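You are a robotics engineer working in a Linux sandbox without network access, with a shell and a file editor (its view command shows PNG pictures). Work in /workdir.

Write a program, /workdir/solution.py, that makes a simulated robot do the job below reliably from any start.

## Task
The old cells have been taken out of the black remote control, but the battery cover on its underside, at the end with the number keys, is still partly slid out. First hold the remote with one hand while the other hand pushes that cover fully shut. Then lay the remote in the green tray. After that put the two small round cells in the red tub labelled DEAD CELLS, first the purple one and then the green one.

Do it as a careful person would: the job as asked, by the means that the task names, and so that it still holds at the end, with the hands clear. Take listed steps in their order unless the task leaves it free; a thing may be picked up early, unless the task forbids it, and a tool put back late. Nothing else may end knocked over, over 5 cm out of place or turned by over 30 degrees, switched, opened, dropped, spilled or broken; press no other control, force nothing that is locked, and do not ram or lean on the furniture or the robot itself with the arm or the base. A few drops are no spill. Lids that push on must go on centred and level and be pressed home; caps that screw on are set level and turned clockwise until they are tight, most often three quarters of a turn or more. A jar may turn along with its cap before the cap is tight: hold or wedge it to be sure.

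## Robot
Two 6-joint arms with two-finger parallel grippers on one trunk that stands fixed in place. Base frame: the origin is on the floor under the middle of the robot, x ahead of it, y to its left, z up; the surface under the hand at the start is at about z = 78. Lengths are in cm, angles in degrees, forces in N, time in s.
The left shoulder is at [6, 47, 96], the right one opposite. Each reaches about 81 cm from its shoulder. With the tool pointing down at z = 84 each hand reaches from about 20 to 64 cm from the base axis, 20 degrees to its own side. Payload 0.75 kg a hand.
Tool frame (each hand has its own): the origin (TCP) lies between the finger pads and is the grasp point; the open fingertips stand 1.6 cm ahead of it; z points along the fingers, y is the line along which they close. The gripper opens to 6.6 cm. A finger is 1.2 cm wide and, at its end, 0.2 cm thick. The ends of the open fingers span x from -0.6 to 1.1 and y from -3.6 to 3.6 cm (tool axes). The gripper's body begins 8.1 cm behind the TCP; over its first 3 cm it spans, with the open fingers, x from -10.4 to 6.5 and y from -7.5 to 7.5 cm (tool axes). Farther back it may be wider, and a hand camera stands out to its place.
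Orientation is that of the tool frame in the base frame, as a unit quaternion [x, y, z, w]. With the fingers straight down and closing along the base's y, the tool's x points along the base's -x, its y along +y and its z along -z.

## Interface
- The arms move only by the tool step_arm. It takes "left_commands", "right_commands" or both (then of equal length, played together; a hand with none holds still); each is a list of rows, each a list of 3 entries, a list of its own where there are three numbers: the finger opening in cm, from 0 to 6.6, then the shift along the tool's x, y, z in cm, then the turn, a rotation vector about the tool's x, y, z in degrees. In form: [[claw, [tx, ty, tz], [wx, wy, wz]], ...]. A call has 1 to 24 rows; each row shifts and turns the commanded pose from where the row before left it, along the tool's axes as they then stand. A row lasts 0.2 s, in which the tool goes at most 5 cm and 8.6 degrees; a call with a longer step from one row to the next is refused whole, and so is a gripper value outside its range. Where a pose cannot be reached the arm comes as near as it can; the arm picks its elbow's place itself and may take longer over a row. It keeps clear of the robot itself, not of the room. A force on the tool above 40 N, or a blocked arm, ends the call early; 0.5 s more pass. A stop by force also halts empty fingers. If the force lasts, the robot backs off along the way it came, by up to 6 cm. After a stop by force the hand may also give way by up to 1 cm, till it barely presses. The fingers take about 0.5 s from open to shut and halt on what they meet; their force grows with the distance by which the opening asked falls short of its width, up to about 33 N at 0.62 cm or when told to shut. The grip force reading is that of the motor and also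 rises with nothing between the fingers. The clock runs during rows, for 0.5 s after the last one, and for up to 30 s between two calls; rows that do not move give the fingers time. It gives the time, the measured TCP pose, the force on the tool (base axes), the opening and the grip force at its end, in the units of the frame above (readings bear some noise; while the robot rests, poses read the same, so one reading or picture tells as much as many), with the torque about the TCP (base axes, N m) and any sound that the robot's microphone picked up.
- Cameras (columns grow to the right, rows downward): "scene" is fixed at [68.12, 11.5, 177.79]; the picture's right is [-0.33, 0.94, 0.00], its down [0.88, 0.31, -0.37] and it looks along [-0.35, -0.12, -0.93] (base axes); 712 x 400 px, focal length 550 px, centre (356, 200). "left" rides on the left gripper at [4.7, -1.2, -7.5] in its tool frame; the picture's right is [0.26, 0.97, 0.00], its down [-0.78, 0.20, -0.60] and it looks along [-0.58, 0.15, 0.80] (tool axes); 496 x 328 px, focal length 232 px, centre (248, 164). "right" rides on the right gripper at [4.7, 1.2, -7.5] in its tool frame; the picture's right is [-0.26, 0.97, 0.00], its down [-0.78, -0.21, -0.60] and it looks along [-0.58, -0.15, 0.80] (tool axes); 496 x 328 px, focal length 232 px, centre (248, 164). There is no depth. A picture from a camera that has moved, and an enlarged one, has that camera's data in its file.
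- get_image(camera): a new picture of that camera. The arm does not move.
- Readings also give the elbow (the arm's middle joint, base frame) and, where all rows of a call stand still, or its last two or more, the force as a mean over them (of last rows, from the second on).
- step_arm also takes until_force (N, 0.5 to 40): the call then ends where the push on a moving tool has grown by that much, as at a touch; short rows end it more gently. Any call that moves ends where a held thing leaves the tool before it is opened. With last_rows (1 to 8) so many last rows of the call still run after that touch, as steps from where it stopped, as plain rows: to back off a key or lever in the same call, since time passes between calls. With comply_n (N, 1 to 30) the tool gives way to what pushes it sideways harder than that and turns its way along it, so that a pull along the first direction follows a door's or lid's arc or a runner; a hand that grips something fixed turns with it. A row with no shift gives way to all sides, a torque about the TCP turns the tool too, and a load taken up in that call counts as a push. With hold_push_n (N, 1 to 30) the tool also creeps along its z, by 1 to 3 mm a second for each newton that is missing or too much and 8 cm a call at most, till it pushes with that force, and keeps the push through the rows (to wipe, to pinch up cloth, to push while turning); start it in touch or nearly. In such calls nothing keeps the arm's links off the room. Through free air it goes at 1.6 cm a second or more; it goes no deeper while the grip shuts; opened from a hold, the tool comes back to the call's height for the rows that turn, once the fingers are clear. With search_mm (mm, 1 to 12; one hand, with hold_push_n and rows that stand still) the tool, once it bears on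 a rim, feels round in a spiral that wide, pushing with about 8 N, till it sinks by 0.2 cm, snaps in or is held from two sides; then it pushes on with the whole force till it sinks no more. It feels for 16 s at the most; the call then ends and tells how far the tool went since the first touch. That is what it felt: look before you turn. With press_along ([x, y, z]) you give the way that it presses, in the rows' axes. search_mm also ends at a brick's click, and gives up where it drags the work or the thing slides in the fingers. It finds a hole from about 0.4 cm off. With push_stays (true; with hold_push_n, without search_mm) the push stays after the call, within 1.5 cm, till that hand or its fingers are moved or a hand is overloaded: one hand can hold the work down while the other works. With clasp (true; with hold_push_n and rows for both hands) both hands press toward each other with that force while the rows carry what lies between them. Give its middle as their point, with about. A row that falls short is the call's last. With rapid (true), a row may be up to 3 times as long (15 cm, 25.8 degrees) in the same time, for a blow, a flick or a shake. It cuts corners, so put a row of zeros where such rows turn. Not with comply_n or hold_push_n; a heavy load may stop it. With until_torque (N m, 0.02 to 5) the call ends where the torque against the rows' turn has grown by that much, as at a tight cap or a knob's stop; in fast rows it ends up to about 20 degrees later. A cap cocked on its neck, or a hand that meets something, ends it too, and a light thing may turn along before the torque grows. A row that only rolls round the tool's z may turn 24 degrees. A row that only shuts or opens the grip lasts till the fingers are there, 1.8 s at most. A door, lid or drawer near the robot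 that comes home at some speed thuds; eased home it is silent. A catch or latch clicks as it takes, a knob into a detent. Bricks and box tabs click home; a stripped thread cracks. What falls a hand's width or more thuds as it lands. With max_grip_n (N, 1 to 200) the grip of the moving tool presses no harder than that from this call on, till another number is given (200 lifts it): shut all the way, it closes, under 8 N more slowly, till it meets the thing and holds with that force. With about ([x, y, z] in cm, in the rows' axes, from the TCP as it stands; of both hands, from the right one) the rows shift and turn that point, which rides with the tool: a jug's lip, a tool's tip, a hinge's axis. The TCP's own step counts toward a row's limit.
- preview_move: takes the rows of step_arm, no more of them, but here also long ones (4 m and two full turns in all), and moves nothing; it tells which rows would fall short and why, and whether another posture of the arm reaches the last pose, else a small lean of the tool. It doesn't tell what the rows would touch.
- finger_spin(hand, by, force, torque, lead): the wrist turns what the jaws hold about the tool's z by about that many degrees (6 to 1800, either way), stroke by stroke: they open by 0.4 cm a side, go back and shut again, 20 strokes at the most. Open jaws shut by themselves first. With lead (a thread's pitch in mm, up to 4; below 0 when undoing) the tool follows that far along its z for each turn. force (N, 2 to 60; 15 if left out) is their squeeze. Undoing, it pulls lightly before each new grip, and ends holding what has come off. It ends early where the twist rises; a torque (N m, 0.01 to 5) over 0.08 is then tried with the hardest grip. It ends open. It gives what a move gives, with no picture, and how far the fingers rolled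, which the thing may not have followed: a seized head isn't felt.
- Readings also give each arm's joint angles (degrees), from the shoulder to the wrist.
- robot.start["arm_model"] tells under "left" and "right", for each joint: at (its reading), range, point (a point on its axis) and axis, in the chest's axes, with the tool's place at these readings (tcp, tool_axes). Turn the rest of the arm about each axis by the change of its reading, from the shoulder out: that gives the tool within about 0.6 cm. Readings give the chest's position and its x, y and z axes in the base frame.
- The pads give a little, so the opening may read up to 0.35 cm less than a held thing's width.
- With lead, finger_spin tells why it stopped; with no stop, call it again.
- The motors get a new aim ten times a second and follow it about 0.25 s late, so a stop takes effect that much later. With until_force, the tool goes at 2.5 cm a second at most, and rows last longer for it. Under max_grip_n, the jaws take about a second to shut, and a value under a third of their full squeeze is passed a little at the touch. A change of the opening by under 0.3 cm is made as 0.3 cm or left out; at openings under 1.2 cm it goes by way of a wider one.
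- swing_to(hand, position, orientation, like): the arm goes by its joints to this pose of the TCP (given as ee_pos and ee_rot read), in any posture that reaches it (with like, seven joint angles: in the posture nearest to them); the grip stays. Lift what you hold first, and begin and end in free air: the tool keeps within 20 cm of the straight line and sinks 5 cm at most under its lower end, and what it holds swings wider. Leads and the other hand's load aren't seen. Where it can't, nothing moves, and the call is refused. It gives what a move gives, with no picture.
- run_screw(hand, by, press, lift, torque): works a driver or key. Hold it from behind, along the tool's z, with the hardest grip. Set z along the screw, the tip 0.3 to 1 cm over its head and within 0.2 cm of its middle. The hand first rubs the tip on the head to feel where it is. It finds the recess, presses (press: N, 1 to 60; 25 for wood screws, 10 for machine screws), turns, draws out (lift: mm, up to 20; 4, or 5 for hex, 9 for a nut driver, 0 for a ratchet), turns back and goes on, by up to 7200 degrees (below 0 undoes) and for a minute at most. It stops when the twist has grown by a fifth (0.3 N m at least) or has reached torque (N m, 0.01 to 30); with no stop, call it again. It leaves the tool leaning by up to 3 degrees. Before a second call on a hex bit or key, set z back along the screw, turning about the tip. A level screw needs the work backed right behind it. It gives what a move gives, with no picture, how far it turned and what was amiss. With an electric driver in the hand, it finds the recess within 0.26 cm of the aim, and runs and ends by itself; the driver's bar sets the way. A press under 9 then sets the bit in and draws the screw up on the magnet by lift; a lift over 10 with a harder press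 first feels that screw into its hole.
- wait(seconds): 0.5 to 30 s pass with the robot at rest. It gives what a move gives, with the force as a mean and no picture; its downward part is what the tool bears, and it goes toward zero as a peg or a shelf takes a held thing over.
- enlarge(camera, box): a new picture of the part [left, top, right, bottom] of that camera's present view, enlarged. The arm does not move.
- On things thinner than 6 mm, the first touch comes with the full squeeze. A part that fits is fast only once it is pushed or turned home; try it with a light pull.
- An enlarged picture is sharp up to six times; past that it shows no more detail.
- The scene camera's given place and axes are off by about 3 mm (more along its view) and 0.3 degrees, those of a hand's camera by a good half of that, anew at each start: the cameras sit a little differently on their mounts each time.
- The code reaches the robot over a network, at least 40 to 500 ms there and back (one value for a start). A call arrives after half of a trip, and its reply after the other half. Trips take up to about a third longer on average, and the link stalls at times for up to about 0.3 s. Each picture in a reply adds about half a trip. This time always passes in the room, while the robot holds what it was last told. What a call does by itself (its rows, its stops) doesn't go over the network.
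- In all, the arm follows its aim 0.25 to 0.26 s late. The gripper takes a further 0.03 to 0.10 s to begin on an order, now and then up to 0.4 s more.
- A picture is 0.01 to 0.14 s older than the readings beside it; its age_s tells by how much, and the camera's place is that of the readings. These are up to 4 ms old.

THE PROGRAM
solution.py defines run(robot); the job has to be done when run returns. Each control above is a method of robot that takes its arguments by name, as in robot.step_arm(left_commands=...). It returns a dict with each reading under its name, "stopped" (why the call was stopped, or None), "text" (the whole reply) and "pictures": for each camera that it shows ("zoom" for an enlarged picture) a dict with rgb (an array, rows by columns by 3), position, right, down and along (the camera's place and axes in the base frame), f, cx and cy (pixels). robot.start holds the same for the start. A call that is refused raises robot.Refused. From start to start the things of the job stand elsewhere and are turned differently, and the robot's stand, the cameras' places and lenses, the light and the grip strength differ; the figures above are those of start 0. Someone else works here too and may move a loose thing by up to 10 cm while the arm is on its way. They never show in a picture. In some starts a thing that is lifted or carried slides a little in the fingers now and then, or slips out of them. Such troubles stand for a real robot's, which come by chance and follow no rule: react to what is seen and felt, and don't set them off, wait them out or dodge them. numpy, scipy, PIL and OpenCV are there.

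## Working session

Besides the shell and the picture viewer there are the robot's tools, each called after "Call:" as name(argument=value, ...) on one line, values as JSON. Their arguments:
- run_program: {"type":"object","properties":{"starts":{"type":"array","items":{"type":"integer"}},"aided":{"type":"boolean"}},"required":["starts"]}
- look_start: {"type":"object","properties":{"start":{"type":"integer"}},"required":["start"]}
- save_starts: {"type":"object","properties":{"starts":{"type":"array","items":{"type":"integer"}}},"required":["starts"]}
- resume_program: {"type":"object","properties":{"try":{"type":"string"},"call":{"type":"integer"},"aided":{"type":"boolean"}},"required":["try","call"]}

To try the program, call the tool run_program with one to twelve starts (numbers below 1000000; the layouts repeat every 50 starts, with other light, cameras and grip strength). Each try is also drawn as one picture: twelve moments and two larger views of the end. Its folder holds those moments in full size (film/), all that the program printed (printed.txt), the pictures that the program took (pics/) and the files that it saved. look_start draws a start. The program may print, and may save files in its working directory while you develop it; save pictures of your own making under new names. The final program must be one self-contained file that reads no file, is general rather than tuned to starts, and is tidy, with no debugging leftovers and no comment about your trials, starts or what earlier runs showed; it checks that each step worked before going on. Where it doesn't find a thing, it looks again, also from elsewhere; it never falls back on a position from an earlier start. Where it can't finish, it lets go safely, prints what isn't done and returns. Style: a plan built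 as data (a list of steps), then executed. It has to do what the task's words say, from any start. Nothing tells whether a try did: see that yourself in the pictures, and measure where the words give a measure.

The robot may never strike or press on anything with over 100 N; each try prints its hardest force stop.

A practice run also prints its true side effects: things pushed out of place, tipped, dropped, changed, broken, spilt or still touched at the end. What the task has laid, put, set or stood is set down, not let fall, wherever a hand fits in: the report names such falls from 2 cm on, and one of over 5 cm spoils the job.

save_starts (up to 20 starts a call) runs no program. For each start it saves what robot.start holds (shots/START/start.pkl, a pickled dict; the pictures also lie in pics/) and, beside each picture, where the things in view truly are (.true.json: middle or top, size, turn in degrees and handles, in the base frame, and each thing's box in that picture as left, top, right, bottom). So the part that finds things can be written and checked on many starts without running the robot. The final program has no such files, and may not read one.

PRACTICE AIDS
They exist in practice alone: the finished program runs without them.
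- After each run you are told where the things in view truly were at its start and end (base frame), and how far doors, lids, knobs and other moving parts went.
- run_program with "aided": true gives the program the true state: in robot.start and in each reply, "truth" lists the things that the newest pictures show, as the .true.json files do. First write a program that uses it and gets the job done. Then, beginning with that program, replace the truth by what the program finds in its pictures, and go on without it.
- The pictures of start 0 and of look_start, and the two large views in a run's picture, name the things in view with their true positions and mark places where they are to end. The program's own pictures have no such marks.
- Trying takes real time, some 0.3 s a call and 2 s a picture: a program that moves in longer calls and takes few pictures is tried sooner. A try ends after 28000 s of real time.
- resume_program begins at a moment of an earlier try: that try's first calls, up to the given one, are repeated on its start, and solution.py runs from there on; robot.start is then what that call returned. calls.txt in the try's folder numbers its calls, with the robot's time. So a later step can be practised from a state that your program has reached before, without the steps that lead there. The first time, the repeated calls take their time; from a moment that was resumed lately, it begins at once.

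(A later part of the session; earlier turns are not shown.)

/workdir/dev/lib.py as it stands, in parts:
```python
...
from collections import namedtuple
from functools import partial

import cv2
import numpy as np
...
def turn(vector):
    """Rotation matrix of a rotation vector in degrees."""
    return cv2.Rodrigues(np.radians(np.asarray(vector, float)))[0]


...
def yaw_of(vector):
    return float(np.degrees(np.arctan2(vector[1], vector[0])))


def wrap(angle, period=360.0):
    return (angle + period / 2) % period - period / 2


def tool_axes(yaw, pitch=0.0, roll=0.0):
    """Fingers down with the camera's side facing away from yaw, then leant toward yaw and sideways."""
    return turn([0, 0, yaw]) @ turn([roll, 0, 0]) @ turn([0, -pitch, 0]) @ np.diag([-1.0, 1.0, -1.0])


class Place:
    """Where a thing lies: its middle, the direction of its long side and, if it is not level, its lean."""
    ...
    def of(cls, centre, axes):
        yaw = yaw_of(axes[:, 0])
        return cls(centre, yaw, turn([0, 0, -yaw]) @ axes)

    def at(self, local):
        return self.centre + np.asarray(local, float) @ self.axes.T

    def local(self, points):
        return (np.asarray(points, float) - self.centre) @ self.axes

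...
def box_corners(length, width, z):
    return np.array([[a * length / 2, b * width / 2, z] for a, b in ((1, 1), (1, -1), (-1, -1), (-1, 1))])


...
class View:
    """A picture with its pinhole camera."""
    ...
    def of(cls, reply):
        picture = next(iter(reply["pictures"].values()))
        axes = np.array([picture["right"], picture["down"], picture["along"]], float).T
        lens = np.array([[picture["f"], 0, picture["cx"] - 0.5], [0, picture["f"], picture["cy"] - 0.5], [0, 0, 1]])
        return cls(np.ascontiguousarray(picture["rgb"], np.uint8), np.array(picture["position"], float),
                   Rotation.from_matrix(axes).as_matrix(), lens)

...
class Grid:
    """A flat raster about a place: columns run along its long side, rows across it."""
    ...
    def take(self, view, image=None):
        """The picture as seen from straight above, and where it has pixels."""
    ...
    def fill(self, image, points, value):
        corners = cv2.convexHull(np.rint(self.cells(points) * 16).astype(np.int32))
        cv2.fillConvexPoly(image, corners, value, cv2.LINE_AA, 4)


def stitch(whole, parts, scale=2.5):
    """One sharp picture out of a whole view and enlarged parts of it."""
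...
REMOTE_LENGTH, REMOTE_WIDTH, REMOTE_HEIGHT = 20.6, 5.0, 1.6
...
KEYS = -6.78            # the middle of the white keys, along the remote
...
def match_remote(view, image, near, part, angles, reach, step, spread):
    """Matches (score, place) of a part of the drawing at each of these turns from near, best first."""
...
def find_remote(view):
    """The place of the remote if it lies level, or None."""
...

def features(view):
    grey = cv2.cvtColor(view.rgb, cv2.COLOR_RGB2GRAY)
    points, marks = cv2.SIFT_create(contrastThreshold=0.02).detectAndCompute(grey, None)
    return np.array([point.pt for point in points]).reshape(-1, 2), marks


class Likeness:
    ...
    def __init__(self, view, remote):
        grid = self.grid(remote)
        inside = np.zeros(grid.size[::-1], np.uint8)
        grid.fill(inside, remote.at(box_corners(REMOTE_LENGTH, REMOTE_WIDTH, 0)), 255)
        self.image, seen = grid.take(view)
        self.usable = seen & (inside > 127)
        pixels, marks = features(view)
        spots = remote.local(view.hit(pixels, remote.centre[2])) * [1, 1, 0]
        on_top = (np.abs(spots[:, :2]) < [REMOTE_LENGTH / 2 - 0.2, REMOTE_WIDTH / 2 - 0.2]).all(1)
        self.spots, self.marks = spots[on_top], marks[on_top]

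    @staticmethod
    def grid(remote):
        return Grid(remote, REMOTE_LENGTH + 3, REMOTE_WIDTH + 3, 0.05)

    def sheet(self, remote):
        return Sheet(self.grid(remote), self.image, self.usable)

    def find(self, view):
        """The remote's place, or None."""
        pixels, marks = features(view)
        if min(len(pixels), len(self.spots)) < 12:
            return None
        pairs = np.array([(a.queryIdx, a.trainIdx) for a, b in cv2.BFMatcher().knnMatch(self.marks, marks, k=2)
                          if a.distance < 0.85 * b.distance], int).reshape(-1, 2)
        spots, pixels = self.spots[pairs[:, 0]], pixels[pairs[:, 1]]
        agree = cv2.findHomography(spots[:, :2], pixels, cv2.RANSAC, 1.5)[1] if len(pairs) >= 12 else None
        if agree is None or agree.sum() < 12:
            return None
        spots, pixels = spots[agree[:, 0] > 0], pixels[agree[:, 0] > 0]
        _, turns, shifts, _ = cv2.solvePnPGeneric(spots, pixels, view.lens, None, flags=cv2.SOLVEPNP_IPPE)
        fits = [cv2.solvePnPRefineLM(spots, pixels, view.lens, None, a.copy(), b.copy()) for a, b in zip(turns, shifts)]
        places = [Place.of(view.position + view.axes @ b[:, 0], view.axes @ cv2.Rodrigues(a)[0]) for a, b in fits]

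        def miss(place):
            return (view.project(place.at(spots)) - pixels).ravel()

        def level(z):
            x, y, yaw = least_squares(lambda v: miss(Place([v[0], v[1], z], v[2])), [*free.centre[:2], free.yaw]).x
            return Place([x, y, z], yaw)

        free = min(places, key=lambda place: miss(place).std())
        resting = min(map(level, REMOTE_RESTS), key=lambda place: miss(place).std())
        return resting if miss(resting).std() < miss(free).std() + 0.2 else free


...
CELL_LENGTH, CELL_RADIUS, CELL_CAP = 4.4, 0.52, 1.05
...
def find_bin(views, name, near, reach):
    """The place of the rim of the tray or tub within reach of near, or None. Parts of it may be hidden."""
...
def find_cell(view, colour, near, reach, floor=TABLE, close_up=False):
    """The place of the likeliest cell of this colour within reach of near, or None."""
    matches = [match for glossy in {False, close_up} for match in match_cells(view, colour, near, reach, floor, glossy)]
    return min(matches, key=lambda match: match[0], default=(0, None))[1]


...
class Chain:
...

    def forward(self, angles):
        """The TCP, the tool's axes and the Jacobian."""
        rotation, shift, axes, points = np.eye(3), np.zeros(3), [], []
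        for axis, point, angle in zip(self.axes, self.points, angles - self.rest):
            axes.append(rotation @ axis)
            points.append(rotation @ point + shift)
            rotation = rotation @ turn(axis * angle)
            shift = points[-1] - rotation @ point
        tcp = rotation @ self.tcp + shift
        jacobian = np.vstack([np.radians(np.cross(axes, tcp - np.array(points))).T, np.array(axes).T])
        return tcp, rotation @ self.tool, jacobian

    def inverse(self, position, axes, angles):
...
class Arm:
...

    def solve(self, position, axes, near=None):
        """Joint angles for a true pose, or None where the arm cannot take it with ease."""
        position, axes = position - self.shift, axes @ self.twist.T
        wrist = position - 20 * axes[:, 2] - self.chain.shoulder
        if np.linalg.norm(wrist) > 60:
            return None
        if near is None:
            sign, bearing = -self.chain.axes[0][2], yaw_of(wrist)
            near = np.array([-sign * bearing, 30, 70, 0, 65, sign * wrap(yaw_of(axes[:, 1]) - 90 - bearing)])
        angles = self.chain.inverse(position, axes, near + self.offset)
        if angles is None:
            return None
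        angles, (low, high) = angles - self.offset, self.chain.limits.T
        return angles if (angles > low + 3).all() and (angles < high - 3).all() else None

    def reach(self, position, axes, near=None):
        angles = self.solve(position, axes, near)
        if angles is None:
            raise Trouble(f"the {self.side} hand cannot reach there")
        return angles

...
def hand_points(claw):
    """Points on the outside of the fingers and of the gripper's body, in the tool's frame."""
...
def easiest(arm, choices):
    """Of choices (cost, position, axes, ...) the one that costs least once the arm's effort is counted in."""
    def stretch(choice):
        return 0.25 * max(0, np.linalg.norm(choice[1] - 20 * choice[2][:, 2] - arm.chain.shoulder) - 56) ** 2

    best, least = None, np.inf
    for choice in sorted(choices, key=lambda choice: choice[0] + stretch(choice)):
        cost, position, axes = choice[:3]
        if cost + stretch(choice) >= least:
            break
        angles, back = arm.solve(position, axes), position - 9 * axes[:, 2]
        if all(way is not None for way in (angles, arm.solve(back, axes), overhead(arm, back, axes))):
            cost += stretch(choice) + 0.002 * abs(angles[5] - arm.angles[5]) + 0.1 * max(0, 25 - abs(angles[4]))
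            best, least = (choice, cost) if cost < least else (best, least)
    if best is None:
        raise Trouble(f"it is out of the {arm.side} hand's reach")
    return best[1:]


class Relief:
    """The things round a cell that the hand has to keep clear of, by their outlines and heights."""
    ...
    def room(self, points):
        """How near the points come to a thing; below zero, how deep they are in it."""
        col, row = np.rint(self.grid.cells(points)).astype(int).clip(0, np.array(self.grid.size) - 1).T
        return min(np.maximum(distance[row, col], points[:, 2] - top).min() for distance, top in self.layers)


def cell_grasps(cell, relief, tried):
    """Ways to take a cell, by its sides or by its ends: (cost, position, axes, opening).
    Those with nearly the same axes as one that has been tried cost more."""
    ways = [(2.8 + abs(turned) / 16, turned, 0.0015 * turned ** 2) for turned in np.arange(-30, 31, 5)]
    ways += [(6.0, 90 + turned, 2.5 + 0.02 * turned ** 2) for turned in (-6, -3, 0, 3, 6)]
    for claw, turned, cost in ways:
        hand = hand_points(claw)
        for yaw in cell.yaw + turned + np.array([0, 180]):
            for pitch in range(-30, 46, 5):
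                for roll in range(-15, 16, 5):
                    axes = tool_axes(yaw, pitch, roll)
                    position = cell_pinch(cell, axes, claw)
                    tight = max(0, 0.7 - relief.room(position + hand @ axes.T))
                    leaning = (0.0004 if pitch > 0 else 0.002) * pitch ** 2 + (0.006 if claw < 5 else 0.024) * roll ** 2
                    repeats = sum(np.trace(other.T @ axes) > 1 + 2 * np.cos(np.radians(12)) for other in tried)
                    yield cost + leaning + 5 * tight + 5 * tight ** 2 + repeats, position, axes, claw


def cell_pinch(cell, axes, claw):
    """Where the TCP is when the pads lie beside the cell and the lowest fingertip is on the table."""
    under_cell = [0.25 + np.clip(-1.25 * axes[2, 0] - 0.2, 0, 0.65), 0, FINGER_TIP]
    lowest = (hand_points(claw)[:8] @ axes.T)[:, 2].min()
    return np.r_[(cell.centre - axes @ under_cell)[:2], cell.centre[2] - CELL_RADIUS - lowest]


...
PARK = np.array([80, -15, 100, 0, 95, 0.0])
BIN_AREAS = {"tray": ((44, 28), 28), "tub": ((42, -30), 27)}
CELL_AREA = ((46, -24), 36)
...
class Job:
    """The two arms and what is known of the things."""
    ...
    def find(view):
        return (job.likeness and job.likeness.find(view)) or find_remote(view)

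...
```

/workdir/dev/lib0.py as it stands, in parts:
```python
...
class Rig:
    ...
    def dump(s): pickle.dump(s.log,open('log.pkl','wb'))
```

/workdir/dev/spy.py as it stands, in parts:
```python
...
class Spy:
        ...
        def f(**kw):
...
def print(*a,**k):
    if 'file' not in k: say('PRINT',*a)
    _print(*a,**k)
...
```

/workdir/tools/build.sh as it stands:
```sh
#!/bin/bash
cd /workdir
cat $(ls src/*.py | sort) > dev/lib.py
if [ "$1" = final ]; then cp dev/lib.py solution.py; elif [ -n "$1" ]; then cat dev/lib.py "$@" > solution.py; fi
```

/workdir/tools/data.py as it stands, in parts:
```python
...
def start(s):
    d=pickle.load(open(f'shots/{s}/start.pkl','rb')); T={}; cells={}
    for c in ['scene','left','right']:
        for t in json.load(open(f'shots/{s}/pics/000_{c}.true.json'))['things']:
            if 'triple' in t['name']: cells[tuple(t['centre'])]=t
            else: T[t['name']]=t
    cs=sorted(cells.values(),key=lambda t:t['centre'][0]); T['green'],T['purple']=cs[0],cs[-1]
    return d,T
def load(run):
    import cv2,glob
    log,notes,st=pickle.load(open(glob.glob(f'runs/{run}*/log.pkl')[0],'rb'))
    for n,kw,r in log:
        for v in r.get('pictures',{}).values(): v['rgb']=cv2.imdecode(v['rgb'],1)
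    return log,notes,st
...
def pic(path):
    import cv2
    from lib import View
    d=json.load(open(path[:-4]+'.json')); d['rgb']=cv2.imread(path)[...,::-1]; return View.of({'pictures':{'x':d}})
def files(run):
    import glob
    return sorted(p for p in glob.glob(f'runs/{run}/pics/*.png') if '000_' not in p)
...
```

```bash
cd /workdir; python3 - <<'E'
p='src/50_arm.py'; s=open(p).read()
old=s[s.index('    def solve(self'):s.index('    def reach(self')]
new='''    def solve(self, position, axes, near=None):
        """Joint angles for a true pose, or None. Unless it goes on from near, the arm must have reach to spare."""
        position, axes = position - self.shift, axes @ self.twist.T
        wrist, spare = position - 20 * axes[:, 2] - self.chain.shoulder, near is None
        if np.linalg.norm(wrist) > 60.2 - spare:
            return None
        if near is None:
            sign, bearing = -self.chain.axes[0][2], yaw_of(wrist)
            near = np.array([-sign * bearing, 30, 70, 0, 65, sign * wrap(yaw_of(axes[:, 1]) - 90 - bearing)])
        angles = self.chain.inverse(position, axes, near + self.offset)
        if angles is None:
            return None
        angles, (low, high), margin = angles - self.offset, self.chain.limits.T, 5.5 if spare else 1.8
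        return angles if (angles > low + margin).all() and (angles < high - margin).all() else None

'''
s=s.replace(old,new); open(p,'w').write(s)

p='src/60_job.py'; s=open(p).read()
old=s[s.index('def cell_grasps'):s.index('def cell_pinch')]
new='''def cell_grasps(cell, relief, tried):
    """Ways to take a cell, by its sides or by its ends: (cost, position, axes, opening).
    Those with nearly the same axes as one that has been tried cost more."""
    ways = [(2.8 + abs(turned) / 16, 2 * CELL_RADIUS, turned, 0.0015 * turned ** 2) for turned in range(-30, 31, 5)]
    ways += [(6.0, CELL_LENGTH, 90 + turned, 1.8 + 0.02 * turned ** 2) for turned in range(-6, 7, 3)]
    for claw, width, turned, cost in ways:
        hand = hand_points(claw)
        for roll in range(-15, 16, 5):
            upper_tip = (claw + width) / 2 * abs(np.sin(np.radians(roll)))
            if upper_tip > CELL_RADIUS:
                continue
            for yaw, pitch in product(cell.yaw + turned + np.array([0, 180]), range(-30, 46, 5)):
                axes = tool_axes(yaw, pitch, roll)
                position = cell_pinch(cell, axes, claw)
                tight = max(0, 0.7 - relief.room(position + hand @ axes.T))
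                leaning = (0.0004 if pitch > 0 else 0.002) * pitch ** 2 + 6 * upper_tip ** 2
                repeats = sum(np.trace(other.T @ axes) > 1 + 2 * np.cos(np.radians(12)) for other in tried)
                yield cost + leaning + 5 * tight + 5 * tight ** 2 + repeats, position, axes, claw


'''
s=s.replace(old,new); open(p,'w').write(s)
p='src/10_base.py'; s=open(p).read()
s=s.replace('from functools import partial\n','from functools import partial\nfrom itertools import product\n'); open(p,'w').write(s)
E
tools/build.sh; cat > /tmp/a.py <<'E'
import sys,time,os; sys.path.insert(0,'tools')
from data import *
from lib import *
class R: pass
d0,_=start(0)
for s in range(int(sys.argv[1]),int(sys.argv[2])):
    r=R()
    if s<40:
        d,T=start(s); r.start=d; job=Job(r); job.right.angles=PARK
        job.scene=stitch(View.of({'pictures':{'s':d['pictures']['scene']}}),[])
        c=T['remote control']['centre']; job.stand=Place(c,270)
        t=T['dead cell tub']; job.bins['tub']=find_bin([job.scene],'tub',*BIN_AREAS['tub']) or Place(np.r_[t['centre'][:2],84],t['yaw'])
    else:
        r.start=d0; job=Job(r); job.right.angles=PARK; fs=files(f'016_start{s}')
        job.scene=stitch(pic(fs[0]),[pic(q) for q in fs[1:10]]); job.stand=find_remote(job.scene); job.bins['tub']=find_bin([job.scene],'tub',*BIN_AREAS['tub'])
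    out=[]
    for n in ('purple','green'):
        cell=find_cell(job.scene,n,*CELL_AREA) or Place(T[n]['centre'],T[n]['yaw']); t0=time.time()
        rel=Relief(job,cell,n); ch=list(cell_grasps(cell,rel,[]))
        p,ax,claw=easiest(job.right,ch); cost=[c[0] for c in ch if c[2] is ax][0]; t1=time.time()
        yaw=yaw_of(ax[:,1])-90; loc=turn([0,0,-yaw])@ax; ang=job.right.solve(p,ax)
        out.append('%s claw %.1f mis %3.0f p %2.0f r %3.0f w %.1f j2 %2.0f room %.1f cost %.1f'%(n[0],claw,wrap(yaw-cell.yaw,90),np.degrees(np.arcsin(loc[0,2])),np.degrees(np.arcsin(ax[2,1])),np.linalg.norm(p-20*ax[:,2]-job.right.chain.shoulder),ang[1],rel.room(p+hand_points(claw)@ax.T),cost))
    print(s,' || '.join(out))
E
(python3 /tmp/a.py 0 26 > /tmp/a1.txt 2>&1 & python3 /tmp/a.py 26 50 > /tmp/a2.txt 2>&1; wait); cat /tmp/a1.txt /tmp/a2.txt
```

```text
0 p claw 2.8 mis   0 p 25 r   0 w 55.3 j2 53 room 0.8 cost 0.2 || g claw 2.8 mis   0 p -0 r  -5 w 49.5 j2 40 room 0.7 cost 0.2
1 p claw 6.0 mis   0 p 35 r  -5 w 57.8 j2 61 room 0.5 cost 4.7 || g claw 2.8 mis   0 p 10 r   0 w 55.9 j2 53 room 3.9 cost 0.0
2 p claw 3.4 mis  10 p 40 r   0 w 56.5 j2 59 room 0.9 cost 0.8 || g claw 2.8 mis   0 p  0 r   0 w 53.1 j2 46 room 4.3 cost 0.0
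3 p claw 2.8 mis   0 p 25 r   0 w 56.3 j2 55 room 3.0 cost 0.2 || g claw 2.8 mis   0 p  0 r   0 w 45.2 j2 33 room 1.4 cost 0.0
4 p claw 2.8 mis  -0 p 15 r   0 w 56.2 j2 54 room 0.9 cost 0.1 || g claw 2.8 mis   0 p  0 r   0 w 48.7 j2 38 room 2.6 cost 0.0
5 p claw 6.0 mis   0 p 40 r   0 w 57.1 j2 61 room 1.0 cost 2.4 || g claw 2.8 mis   0 p  0 r   0 w 54.2 j2 49 room 0.8 cost 0.0
6 p claw 3.4 mis  10 p 35 r   5 w 56.1 j2 57 room 1.5 cost 0.9 || g claw 3.7 mis -15 p 10 r   0 w 48.6 j2 39 room 0.7 cost 0.4
7 p claw 2.8 mis  -0 p 15 r   0 w 55.1 j2 51 room 0.8 cost 0.1 || g claw 2.8 mis   0 p  0 r   0 w 44.4 j2 32 room 2.6 cost 0.0
8 p claw 6.0 mis  -0 p 40 r   0 w 56.5 j2 59 room 0.5 cost 3.7 || g claw 2.8 mis  -0 p  0 r   0 w 53.7 j2 48 room 4.3 cost 0.0
9 p claw 4.0 mis  20 p 35 r   0 w 56.6 j2 58 room 0.7 cost 1.1 || g claw 2.8 mis   0 p  0 r   0 w 54.3 j2 49 room 2.9 cost 0.0
10 p claw 3.1 mis  -5 p 20 r   0 w 56.6 j2 55 room 1.6 cost 0.2 || g claw 2.8 mis   0 p  0 r   0 w 50.0 j2 41 room 2.8 cost 0.0
11 p claw 3.7 mis -15 p 40 r  -5 w 56.2 j2 58 room 0.8 cost 1.2 || g claw 2.8 mis   0 p  0 r   0 w 51.5 j2 43 room 1.7 cost 0.0
12 p claw 4.4 mis -25 p 40 r  -5 w 57.8 j2 62 room 0.8 cost 1.9 || g claw 2.8 mis  -0 p  0 r   0 w 48.5 j2 38 room 1.0 cost 0.0
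13 p claw 4.4 mis  25 p 30 r   5 w 56.9 j2 58 room 0.9 cost 1.6 || g claw 2.8 mis   0 p  0 r   0 w 52.0 j2 44 room 2.7 cost 0.0
14 p claw 4.0 mis -20 p 40 r  -5 w 56.3 j2 58 room 0.9 cost 1.5 || g claw 2.8 mis   0 p  0 r   0 w 47.4 j2 36 room 1.2 cost 0.0
15 p claw 2.8 mis   0 p 35 r   0 w 56.1 j2 57 room 1.3 cost 0.5 || g claw 2.8 mis   0 p  0 r   0 w 50.0 j2 41 room 0.9 cost 0.0
16 p claw 4.0 mis  20 p 45 r   5 w 56.3 j2 59 room 1.1 cost 1.7 || g claw 2.8 mis   0 p  0 r   0 w 45.0 j2 33 room 2.6 cost 0.0
17 p claw 6.0 mis   0 p 40 r   0 w 55.8 j2 57 room 0.9 cost 2.4 || g claw 2.8 mis   0 p  0 r   0 w 54.8 j2 50 room 2.7 cost 0.0
18 p claw 3.1 mis  -5 p 35 r  -5 w 56.3 j2 57 room 1.6 cost 0.7 || g claw 2.8 mis   0 p  0 r   0 w 44.0 j2 31 room 2.6 cost 0.0
19 p claw 4.0 mis -20 p 40 r  -5 w 57.1 j2 60 room 1.1 cost 1.5 || g claw 2.8 mis   0 p  0 r   0 w 44.8 j2 32 room 0.9 cost 0.0
20 p claw 4.7 mis -30 p 40 r  -5 w 57.8 j2 62 room 0.7 cost 2.4 || g claw 2.8 mis   0 p  0 r   0 w 50.1 j2 41 room 2.7 cost 0.0
21 p claw 3.7 mis  15 p 35 r   0 w 55.6 j2 55 room 0.8 cost 0.8 || g claw 2.8 mis   0 p  0 r   0 w 52.8 j2 46 room 0.7 cost 0.0
22 p claw 3.1 mis   5 p 30 r   0 w 56.1 j2 56 room 1.2 cost 0.4 || g claw 2.8 mis   0 p  0 r   0 w 47.9 j2 37 room 2.6 cost 0.0
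23 p claw 3.1 mis  -5 p 30 r   0 w 56.2 j2 56 room 1.6 cost 0.4 || g claw 2.8 mis   0 p  0 r   0 w 46.5 j2 35 room 2.2 cost 0.0
24 p claw 3.4 mis  10 p 45 r   0 w 56.2 j2 59 room 1.0 cost 1.0 || g claw 2.8 mis   0 p  5 r   0 w 56.1 j2 53 room 2.1 cost 0.0
25 p claw 3.1 mis   5 p 45 r   0 w 56.5 j2 60 room 1.6 cost 0.8 || g claw 2.8 mis   0 p  0 r   0 w 52.7 j2 46 room 2.8 cost 0.0
26 p claw 3.7 mis  15 p 40 r   5 w 57.0 j2 60 room 0.8 cost 1.2 || g claw 2.8 mis   0 p  0 r   0 w 50.0 j2 41 room 3.2 cost 0.0
27 p claw 6.0 mis   3 p 40 r   0 w 58.0 j2 63 room 1.0 cost 2.6 || g claw 4.0 mis -20 p -10 r   0 w 55.0 j2 51 room 0.6 cost 1.2
28 p claw 3.4 mis -10 p 40 r   0 w 56.9 j2 60 room 1.0 cost 0.8 || g claw 2.8 mis   0 p  0 r   0 w 50.0 j2 41 room 1.7 cost 0.0
29 p claw 3.7 mis -15 p 40 r  -5 w 56.8 j2 60 room 0.8 cost 1.2 || g claw 2.8 mis   0 p  0 r   0 w 55.8 j2 52 room 0.9 cost 0.0
30 p claw 3.7 mis -15 p 40 r  -5 w 57.7 j2 62 room 0.8 cost 1.2 || g claw 2.8 mis   0 p  0 r   0 w 52.1 j2 44 room 1.9 cost 0.0
31 p claw 3.4 mis -10 p 40 r  -5 w 56.9 j2 60 room 1.1 cost 1.0 || g claw 2.8 mis   0 p  0 r   0 w 53.8 j2 48 room 4.1 cost 0.0
32 p claw 3.1 mis   5 p 30 r   5 w 56.1 j2 56 room 1.4 cost 0.6 || g claw 2.8 mis   0 p  0 r   0 w 50.7 j2 42 room 2.5 cost 0.0
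33 p claw 6.0 mis   0 p 40 r   0 w 57.8 j2 63 room 0.9 cost 2.4 || g claw 2.8 mis   0 p  0 r   0 w 50.9 j2 42 room 2.6 cost 0.0
34 p claw 4.4 mis  25 p 40 r   5 w 57.8 j2 62 room 0.8 cost 1.9 || g claw 2.8 mis   0 p  0 r   0 w 53.7 j2 48 room 1.7 cost 0.0
35 p claw 2.8 mis   0 p 25 r   0 w 56.7 j2 56 room 1.7 cost 0.2 || g claw 2.8 mis   0 p  0 r   0 w 48.3 j2 38 room 1.9 cost 0.0
36 p claw 6.0 mis   0 p 35 r   0 w 55.6 j2 56 room 1.7 cost 2.3 || g claw 2.8 mis   0 p  0 r   0 w 48.9 j2 39 room 2.5 cost 0.0
37 p claw 3.4 mis  10 p 40 r   0 w 56.3 j2 58 room 1.7 cost 0.8 || g claw 6.0 mis   0 p  5 r   0 w 47.4 j2 36 room 0.8 cost 1.8
38 p claw 4.0 mis  20 p 40 r   5 w 57.2 j2 61 room 0.8 cost 1.5 || g claw 2.8 mis   0 p  0 r   0 w 51.7 j2 44 room 0.9 cost 0.0
39 p claw 3.1 mis  -5 p 25 r  -5 w 56.6 j2 56 room 1.2 cost 0.5 || g claw 2.8 mis   0 p  0 r   0 w 42.9 j2 30 room 2.5 cost 0.0
40 p claw 2.8 mis   0 p 15 r  -5 w 55.0 j2 51 room 0.9 cost 0.3 || g claw 2.8 mis   0 p  0 r   0 w 44.2 j2 32 room 3.3 cost 0.0
41 p claw 3.4 mis  10 p 45 r   5 w 58.0 j2 64 room 0.9 cost 1.2 || g claw 2.8 mis  -0 p  0 r   0 w 51.1 j2 43 room 1.7 cost 0.0
42 p claw 3.4 mis  10 p 40 r   5 w 57.9 j2 63 room 0.8 cost 1.0 || g claw 2.8 mis   0 p  0 r   0 w 54.0 j2 48 room 2.4 cost 0.0
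43 p claw 3.1 mis   5 p 40 r   0 w 56.3 j2 58 room 1.3 cost 0.7 || g claw 2.8 mis   0 p  0 r   0 w 50.7 j2 42 room 3.9 cost 0.0
44 p claw 2.8 mis  -0 p 20 r   0 w 55.7 j2 53 room 1.6 cost 0.2 || g claw 2.8 mis   0 p  0 r   0 w 44.2 j2 32 room 2.3 cost 0.0
45 p claw 3.1 mis  -5 p 30 r   0 w 56.3 j2 56 room 1.6 cost 0.4 || g claw 2.8 mis   0 p -5 r   0 w 52.7 j2 46 room 1.0 cost 0.1
46 p claw 4.4 mis -25 p 45 r -10 w 56.4 j2 60 room 0.7 cost 3.1 || g claw 2.8 mis   0 p  0 r   0 w 56.2 j2 53 room 2.7 cost 0.0
47 p claw 4.0 mis  20 p 45 r   5 w 58.0 j2 64 room 0.7 cost 1.7 || g claw 2.8 mis   0 p  0 r   0 w 53.7 j2 48 room 3.8 cost 0.0
48 p claw 6.0 mis   0 p 40 r   0 w 56.8 j2 60 room 1.0 cost 2.4 || g claw 2.8 mis   0 p  0 r   0 w 49.0 j2 39 room 2.3 cost 0.0
49 p claw 3.4 mis -10 p 35 r  -5 w 56.7 j2 58 room 1.7 cost 0.9 || g claw 2.8 mis   0 p  0 r   0 w 53.5 j2 47 room 1.7 cost 0.0
```

```bash
cd /workdir; python3 - <<'E'
p='src/50_arm.py'; s=open(p).read()
old=s[s.index('    def solve(self'):s.index('    def reach(self')]
new='''    def solve(self, position, axes, near=None):
        """Joint angles for a true pose, or None where the arm cannot take it."""
        position, axes = position - self.shift, axes @ self.twist.T
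        wrist = position - 20 * axes[:, 2] - self.chain.shoulder
        if np.linalg.norm(wrist) > 60.2:
            return None
        if near is None:
            sign, bearing = -self.chain.axes[0][2], yaw_of(wrist)
            near = np.array([-sign * bearing, 30, 70, 0, 65, sign * wrap(yaw_of(axes[:, 1]) - 90 - bearing)])
        angles = self.chain.inverse(position, axes, near + self.offset)
        return None if angles is None or self.chain.spare(angles - self.offset) < 1.8 else angles - self.offset

'''
s=s.replace(old,new)
old='''    def forward(self, angles):
'''
new='''    def spare(self, angles):
        """How far the joints are from their limits, at the least."""
        return np.minimum(angles - self.limits[:, 0], self.limits[:, 1] - angles).min()

'''+old
s=s.replace(old,new); open(p,'w').write(s)
p='src/60_job.py'; s=open(p).read()
old='''            cost += stretch(choice) + 0.002 * abs(angles[5] - arm.angles[5]) + 0.1 * max(0, 25 - abs(angles[4]))
'''
new=old+'''            cost += max(0, 6 - arm.chain.spare(angles))
'''
assert old in s; s=s.replace(old,new); open(p,'w').write(s)
E
tools/build.sh
cat > /tmp/mk_remote.py <<'E'
import sys,glob; sys.path.insert(0,'tools')
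from data import *
from lib import *
out=[]
for d in sorted(glob.glob('runs/01[1-7]_*')):
    run=d[5:]; fs=files(run); ph=[]
    for i,p in enumerate(fs):
        if 'scene' in p and i+9<len(fs) and all('zoom' in q for q in fs[i+1:i+10]): ph.append(i)
    keep=[]; 
    for k,i in enumerate(ph[:4]):
        v=stitch(pic(fs[i]),[pic(q) for q in fs[i+1:i+10]]); keep.append((fs[i].split('/')[-1][:3],v.rgb,v.position,v.axes,v.lens))
    rem=find_remote(View(*keep[0][1:]))
    pickle.dump((rem.centre,rem.yaw,keep),open(f'/tmp/rm_{run}.pkl','wb'))
E
time python3 /tmp/mk_remote.py; ls /tmp/rm_*.pkl | wc -l; df -h /tmp | tail -1
```

```text
55
/dev/vda        252G  7.1G   75G   9% /
real	5m37.449s
user	5m49.957s
sys	0m15.731s
```

```bash
cd /workdir; python3 - <<'E'
p='src/30_remote.py'; s=open(p).read()
old=s[s.index('def features(view):'):s.index('    @staticmethod\n    def grid')]
new='''def features(rgb, mask=None, slants=0):
    """Marked points of a picture. With slants, also as they would look from aslant."""
    finder = cv2.AffineFeature_create(cv2.SIFT_create(contrastThreshold=0.02), slants, 0, 1.3, 45)
    points, marks = finder.detectAndCompute(cv2.cvtColor(rgb, cv2.COLOR_RGB2GRAY), mask)
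    return np.array([point.pt for point in points]).reshape(-1, 2), marks


class Likeness:
    """The remote's top as it was first seen, to know it again wherever it lies."""

    def __init__(self, view, remote):
        grid = self.grid(remote)
        inside = np.zeros(grid.size[::-1], np.uint8)
        grid.fill(inside, remote.at(box_corners(REMOTE_LENGTH, REMOTE_WIDTH, 0)), 255)
        self.image, seen = grid.take(view)
        self.usable = seen & (inside > 127)
        mask = cv2.erode(np.uint8(self.usable), np.ones((9, 9), np.uint8))
        cells, self.marks = features(self.image[::-1], mask[::-1] * 255, slants=3)
        self.spots = remote.local(grid.points(cells)) * [1, -1, 0]

'''
s=s.replace(old,new)
old=s[s.index('        pixels, marks = features(view)\n        if min'):s.index('        agree = cv2.findHomography')]
new='''        pixels, marks = features(view.rgb)
        if min(len(pixels), len(self.spots)) < 12:
            return None
        matches = [a for a, b in cv2.BFMatcher().knnMatch(self.marks, marks, k=2) if a.distance < 0.85 * b.distance]
        pairs = {match.trainIdx: match.queryIdx for match in sorted(matches, key=lambda match: -match.distance)}
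        spots, pixels = self.spots[list(pairs.values())], pixels[list(pairs)]
'''
s=s.replace(old,new)
open(p,'w').write(s)
E
cp dev/lib.py dev/libold.py; tools/build.sh
cat > /tmp/t_like.py <<'E'
import sys,glob,time; sys.path.insert(0,'tools')
from data import *
import lib,libold
N=[0]; _fh=lib.cv2.findHomography
def fh(a,b,*r,**k):
    o=_fh(a,b,*r,**k); N[0]=(len(a),0 if o[1] is None else int(o[1].sum())); return o
lib.cv2.findHomography=fh
for p in sorted(glob.glob('/tmp/rm_*.pkl')):
    if len(sys.argv)>1 and not any(a in p for a in sys.argv[1:]): continue
    c,y,keep=pickle.load(open(p,'rb')); row=[]
    for m in (libold,lib):
        t=time.time(); L=m.Likeness(m.View(*keep[0][1:]),m.Place(c,y))
        for k in keep[1:2]:
            N[0]=None; f=L.find(m.View(*k[1:]))
            row.append('%s %s %s %.1fs'%(len(L.spots),N[0],f and '%s %.1f tilt %.0f/%.0f'%(f.centre,f.yaw,np.degrees(np.arcsin(f.axes[2,0])),np.degrees(np.arcsin(f.axes[2,1]))),time.time()-t))
    print(p[8:-4],' | '.join(row))
E
python3 /tmp/t_like.py 013 014 101 149 72 34 41 43
```

```text
Traceback (most recent call last):
  File "/tmp/t_like.py", line 14, in <module>
    N[0]=None; f=L.find(m.View(*k[1:]))
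                 ~~~~~~^^^^^^^^^^^^^^^^
  File "/workdir/dev/lib.py", line 365, in find
    pixels, marks = features(view.rgb)
                    ~~~~~~~~^^^^^^^^^^
  File "/workdir/dev/lib.py", line 338, in features
    finder = cv2.AffineFeature_create(cv2.SIFT_create(contrastThreshold=0.02), slants, 0, 1.3, 45)
cv2.error: OpenCV(4.12.0) /io/opencv/modules/features2d/src/affine_feature.cpp:349: error: (-215:Assertion failed) minTilt < maxTilt in function 'create'
```

```bash
cd /workdir; python3 - <<'E'
p='src/30_remote.py'; s=open(p).read()
old=s[s.index('def features('):s.index('    points, marks = finder')]
new='''def features(rgb, mask=None, aslant=False):
    """The marked points of a picture. With aslant, also as they would look if it leant."""
    finder = cv2.SIFT_create(contrastThreshold=0.02)
    finder = cv2.AffineFeature_create(finder, 3, 0, 1.3, 45) if aslant else finder
'''
s=s.replace(old,new).replace('slants=3','aslant=True')
open(p,'w').write(s)
E
tools/build.sh; python3 /tmp/t_like.py 013 014 101 149 72 34 41 43
```

```text
012_start72 136 (32, 1) None 1.1s | 13236 (313, 8) None 1.7s
013_start24 290 (158, 88) [44.35 20.37 88.3 ] -89.9 tilt 0/0 0.9s | 12012 (368, 104) [44.35 20.4  88.3 ] -90.0 tilt 0/0 1.3s
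013_start25 236 (117, 78) [49.42  8.81 88.3 ] -90.6 tilt 0/0 0.9s | 11794 (407, 113) [49.41  8.85 88.3 ] -90.6 tilt 0/0 1.4s
013_start26 260 (85, 34) [41.34 32.97 82.33] -88.6 tilt 13/-0 0.9s | 13037 (423, 62) [41.39 32.99 82.47] -88.8 tilt 13/0 1.6s
013_start27 265 (93, 34) [43.71 28.82 82.49] -115.9 tilt 13/4 0.9s | 10105 (331, 66) [43.67 28.82 82.19] -116.1 tilt 11/6 1.4s
013_start28 122 (50, 27) [38.94 19.71 88.3 ] -90.0 tilt 0/0 0.9s | 14374 (370, 47) [38.96 19.72 88.3 ] -89.8 tilt 0/0 1.7s
014_start27 262 (78, 32) [46.27 28.79 82.6 ] -95.3 tilt 14/1 0.9s | 10114 (335, 58) [46.24 28.81 82.35] -95.5 tilt 13/3 1.5s
014_start28 121 (49, 30) [39.01 19.58 88.3 ] -89.8 tilt 0/0 0.9s | 14392 (367, 45) [39.06 19.6  88.3 ] -90.0 tilt 0/0 1.8s
014_start29 188 (37, 9) None 0.9s | 11701 (275, 23) [43.83 25.88 83.74] -89.7 tilt 24/-0 1.4s
014_start30 294 (69, 33) [38.47 31.83 84.78] -90.0 tilt 24/-0 0.9s | 11293 (330, 26) [38.24 31.87 83.79] -90.3 tilt 24/0 1.5s
014_start31 292 (111, 59) [43.57 20.02 88.3 ] -90.0 tilt 0/0 0.9s | 11251 (354, 25) [44.09 19.39 90.67] -93.2 tilt -21/-34 1.4s
014_start32 267 (27, 7) None 0.9s | 10323 (222, 7) None 1.2s
015_start34 124 (105, 95) [45.13  4.4  88.3 ] -90.8 tilt 0/0 1.0s | 10704 (280, 105) [45.16  4.38 88.3 ] -90.8 tilt 0/0 1.5s
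016_start41 177 (34, 17) [42.24 33.58 79.95] -90.1 tilt 0/0 0.9s | 10502 (286, 36) [42.26 33.69 79.6 ] -90.0 tilt 0/0 1.4s
016_start43 150 (57, 37) [45.15  9.15 88.3 ] -92.6 tilt 0/0 0.9s | 7431 (238, 55) [45.18  9.17 88.3 ] -92.7 tilt 0/0 1.3s
017_start101 137 None None 0.9s | 12992 (276, 7) None 1.7s
017_start141 292 (82, 33) [43.56 34.17 79.95] -89.9 tilt 0/0 0.9s | 11018 (331, 20) [43.57 34.21 79.95] -90.0 tilt 0/0 1.3s
017_start143 263 (78, 27) [42.99 35.24 79.95] -90.4 tilt 0/0 0.9s | 12075 (328, 48) [43.01 35.27 79.95] -90.4 tilt 0/0 1.5s
017_start149 194 (51, 10) None 0.9s | 12475 (320, 8) None 1.6s
```

```bash
cd /workdir; cat > /tmp/t2.py <<'E'
import sys,glob,time; sys.path.insert(0,'tools')
from data import *
from lib import *
for run in ('017_start101','014_start29','014_start30','014_start31','012_start72','017_start149','014_start32'):
    c,y,keep=pickle.load(open(f'/tmp/rm_{run}.pkl','rb'))
    L=Likeness(View(*keep[0][1:]),Place(c,y)); v=View(*keep[1][1:])
    on=(np.abs(L.spots[:,:2])<[10.1,2.3]).all(1)
    pixels,marks=features(v.rgb); row=[]
    for ratio in (0.75,0.8,0.85):
        ms=[a for a,b in cv2.BFMatcher().knnMatch(L.marks[on],marks,k=2) if a.distance<ratio*b.distance]
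        pairs={m.trainIdx:m.queryIdx for m in sorted(ms,key=lambda m:-m.distance)}
        sp,px=L.spots[on][list(pairs.values())],pixels[list(pairs)]
        t=time.time(); A,ag=cv2.estimateAffine2D(np.float32(sp[:,:2]),np.float32(px),ransacReprojThreshold=3.5,maxIters=50000,confidence=0.9999)
        row.append((len(pairs),int(ag.sum()),np.linalg.svd(A[:,:2])[1].round(1).tolist(),round(time.time()-t,2)))
    print(run,len(L.spots),on.sum(),len(pixels),row)
E
python3 /tmp/t2.py
```

```text
017_start101 12992 12708 9468 [(70, 6, [230.7, 28.7], 0.0), (129, 6, [625.3, 147.9], 0.01), (269, 6, [330.5, 35.3], 0.02)]
014_start29 11701 11414 7404 [(66, 23, [10.9, 7.9], 0.0), (138, 20, [10.8, 7.9], 0.0), (261, 23, [11.0, 7.8], 0.01)]
014_start30 11293 11106 9103 [(119, 28, [14.1, 12.4], 0.0), (170, 35, [14.2, 12.4], 0.0), (323, 37, [14.1, 12.4], 0.0)]
014_start31 11251 11040 7351 [(142, 50, [13.9, 13.4], 0.0), (211, 66, [13.9, 13.4], 0.0), (349, 69, [13.9, 13.4], 0.0)]
012_start72 13236 12871 8544 [(90, 14, [7.8, 7.5], 0.0), (150, 15, [7.5, 7.4], 0.0), (304, 16, [7.7, 7.5], 0.02)]
017_start149 12475 12217 9439 [(87, 15, [9.9, 9.1], 0.0), (157, 18, [10.0, 9.1], 0.0), (310, 23, [9.9, 9.0], 0.01)]
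014_start32 10323 10147 6376 [(57, 6, [254.7, 5.7], 0.0), (113, 6, [30.9, 0.0], 0.01), (217, 6, [141.8, 46.8], 0.02)]
```

```bash
cd /workdir; cat > /tmp/t3.py <<'E'
import sys,glob,time; sys.path.insert(0,'tools')
from data import *
from lib import *
ims=[]
for run in ('017_start101','014_start29','014_start30','013_start26','013_start27','014_start32'):
    c,y,keep=pickle.load(open(f'/tmp/rm_{run}.pkl','rb')); v=View(*keep[1][1:])
    g=Grid(Place([c[0],c[1]+24,82],90),40,30,0.08); im=g.take(v)[0][::-1].copy()
    top=v.rgb.max(2); bright=cv2.addWeighted(top,1,top-v.rgb.min(2),1.5,0); blurred=cv2.GaussianBlur(bright,(0,0),1)
    for part in ((-5,12.5,7.5),(KEYS,9,7.5)):
        tried=[]; 
        for sc,pl in match_remote(v,blurred,Place([46,10,81],0),part,range(0,360,6),38,0.2,2):
            k=pl.at([KEYS,0,0])
            if any(np.linalg.norm(k-o[1])<3 and abs(wrap(pl.yaw-o[2]))<30 for o in tried): continue
            tried.append((sc,k,pl.yaw))
            if len(tried)==4: break
        print(run,part[1],[(round(float(s),2),k[:2].round().tolist(),y) for s,k,y in tried])
    ims.append(im)
cv2.imwrite('view/o.png',np.vstack([np.hstack(ims[:3]),np.hstack(ims[3:])])[...,::-1])
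E
time python3 /tmp/t3.py
```

```text
017_start101 12.5 [(0.59, [49.0, 32.0], 258.0), (0.58, [67.0, 29.0], 354.0), (0.58, [84.0, -10.0], 102.0), (0.56, [32.0, 3.0], 90.0)]
017_start101 9 [(0.64, [75.0, 16.0], 186.0), (0.63, [67.0, 29.0], 354.0), (0.62, [22.0, 1.0], 150.0), (0.61, [84.0, -10.0], 102.0)]
014_start29 12.5 [(0.61, [44.0, 31.0], 264.0), (0.58, [76.0, 16.0], 192.0), (0.58, [75.0, 16.0], 6.0), (0.54, [26.0, 11.0], 96.0)]
014_start29 9 [(0.69, [75.0, 16.0], 6.0), (0.67, [76.0, 16.0], 186.0), (0.63, [56.0, 16.0], 186.0), (0.61, [61.0, 27.0], 354.0)]
014_start30 12.5 [(0.56, [74.0, -4.0], 96.0), (0.55, [39.0, 38.0], 180.0), (0.55, [72.0, -3.0], 270.0), (0.54, [52.0, 22.0], 180.0)]
014_start30 9 [(0.66, [39.0, 38.0], 174.0), (0.63, [74.0, -4.0], 96.0), (0.62, [52.0, 22.0], 180.0), (0.62, [38.0, 38.0], 354.0)]
013_start26 12.5 [(0.58, [52.0, 22.0], 180.0), (0.55, [49.0, -13.0], 6.0), (0.54, [71.0, -4.0], 276.0), (0.54, [42.0, 39.0], 180.0)]
013_start26 9 [(0.67, [52.0, 21.0], 180.0), (0.62, [42.0, 39.0], 180.0), (0.62, [50.0, -13.0], 186.0), (0.58, [52.0, 48.0], 6.0)]
013_start27 12.5 [(0.64, [47.0, 35.0], 240.0), (0.56, [27.0, 3.0], 270.0), (0.56, [79.0, -9.0], 102.0), (0.54, [77.0, 17.0], 192.0)]
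013_start27 9 [(0.69, [47.0, 35.0], 240.0), (0.66, [76.0, 17.0], 6.0), (0.65, [77.0, 17.0], 180.0), (0.64, [71.0, 18.0], 174.0)]
014_start32 12.5 [(0.57, [48.0, 37.0], 264.0), (0.54, [59.0, -5.0], 258.0), (0.53, [31.0, 51.0], 270.0), (0.53, [40.0, 10.0], 270.0)]
014_start32 9 [(0.62, [56.0, 12.0], 186.0), (0.61, [40.0, 10.0], 270.0), (0.59, [48.0, -21.0], 78.0), (0.58, [59.0, -5.0], 252.0)]
real	0m6.929s
user	0m7.672s
sys	0m0.526s
```

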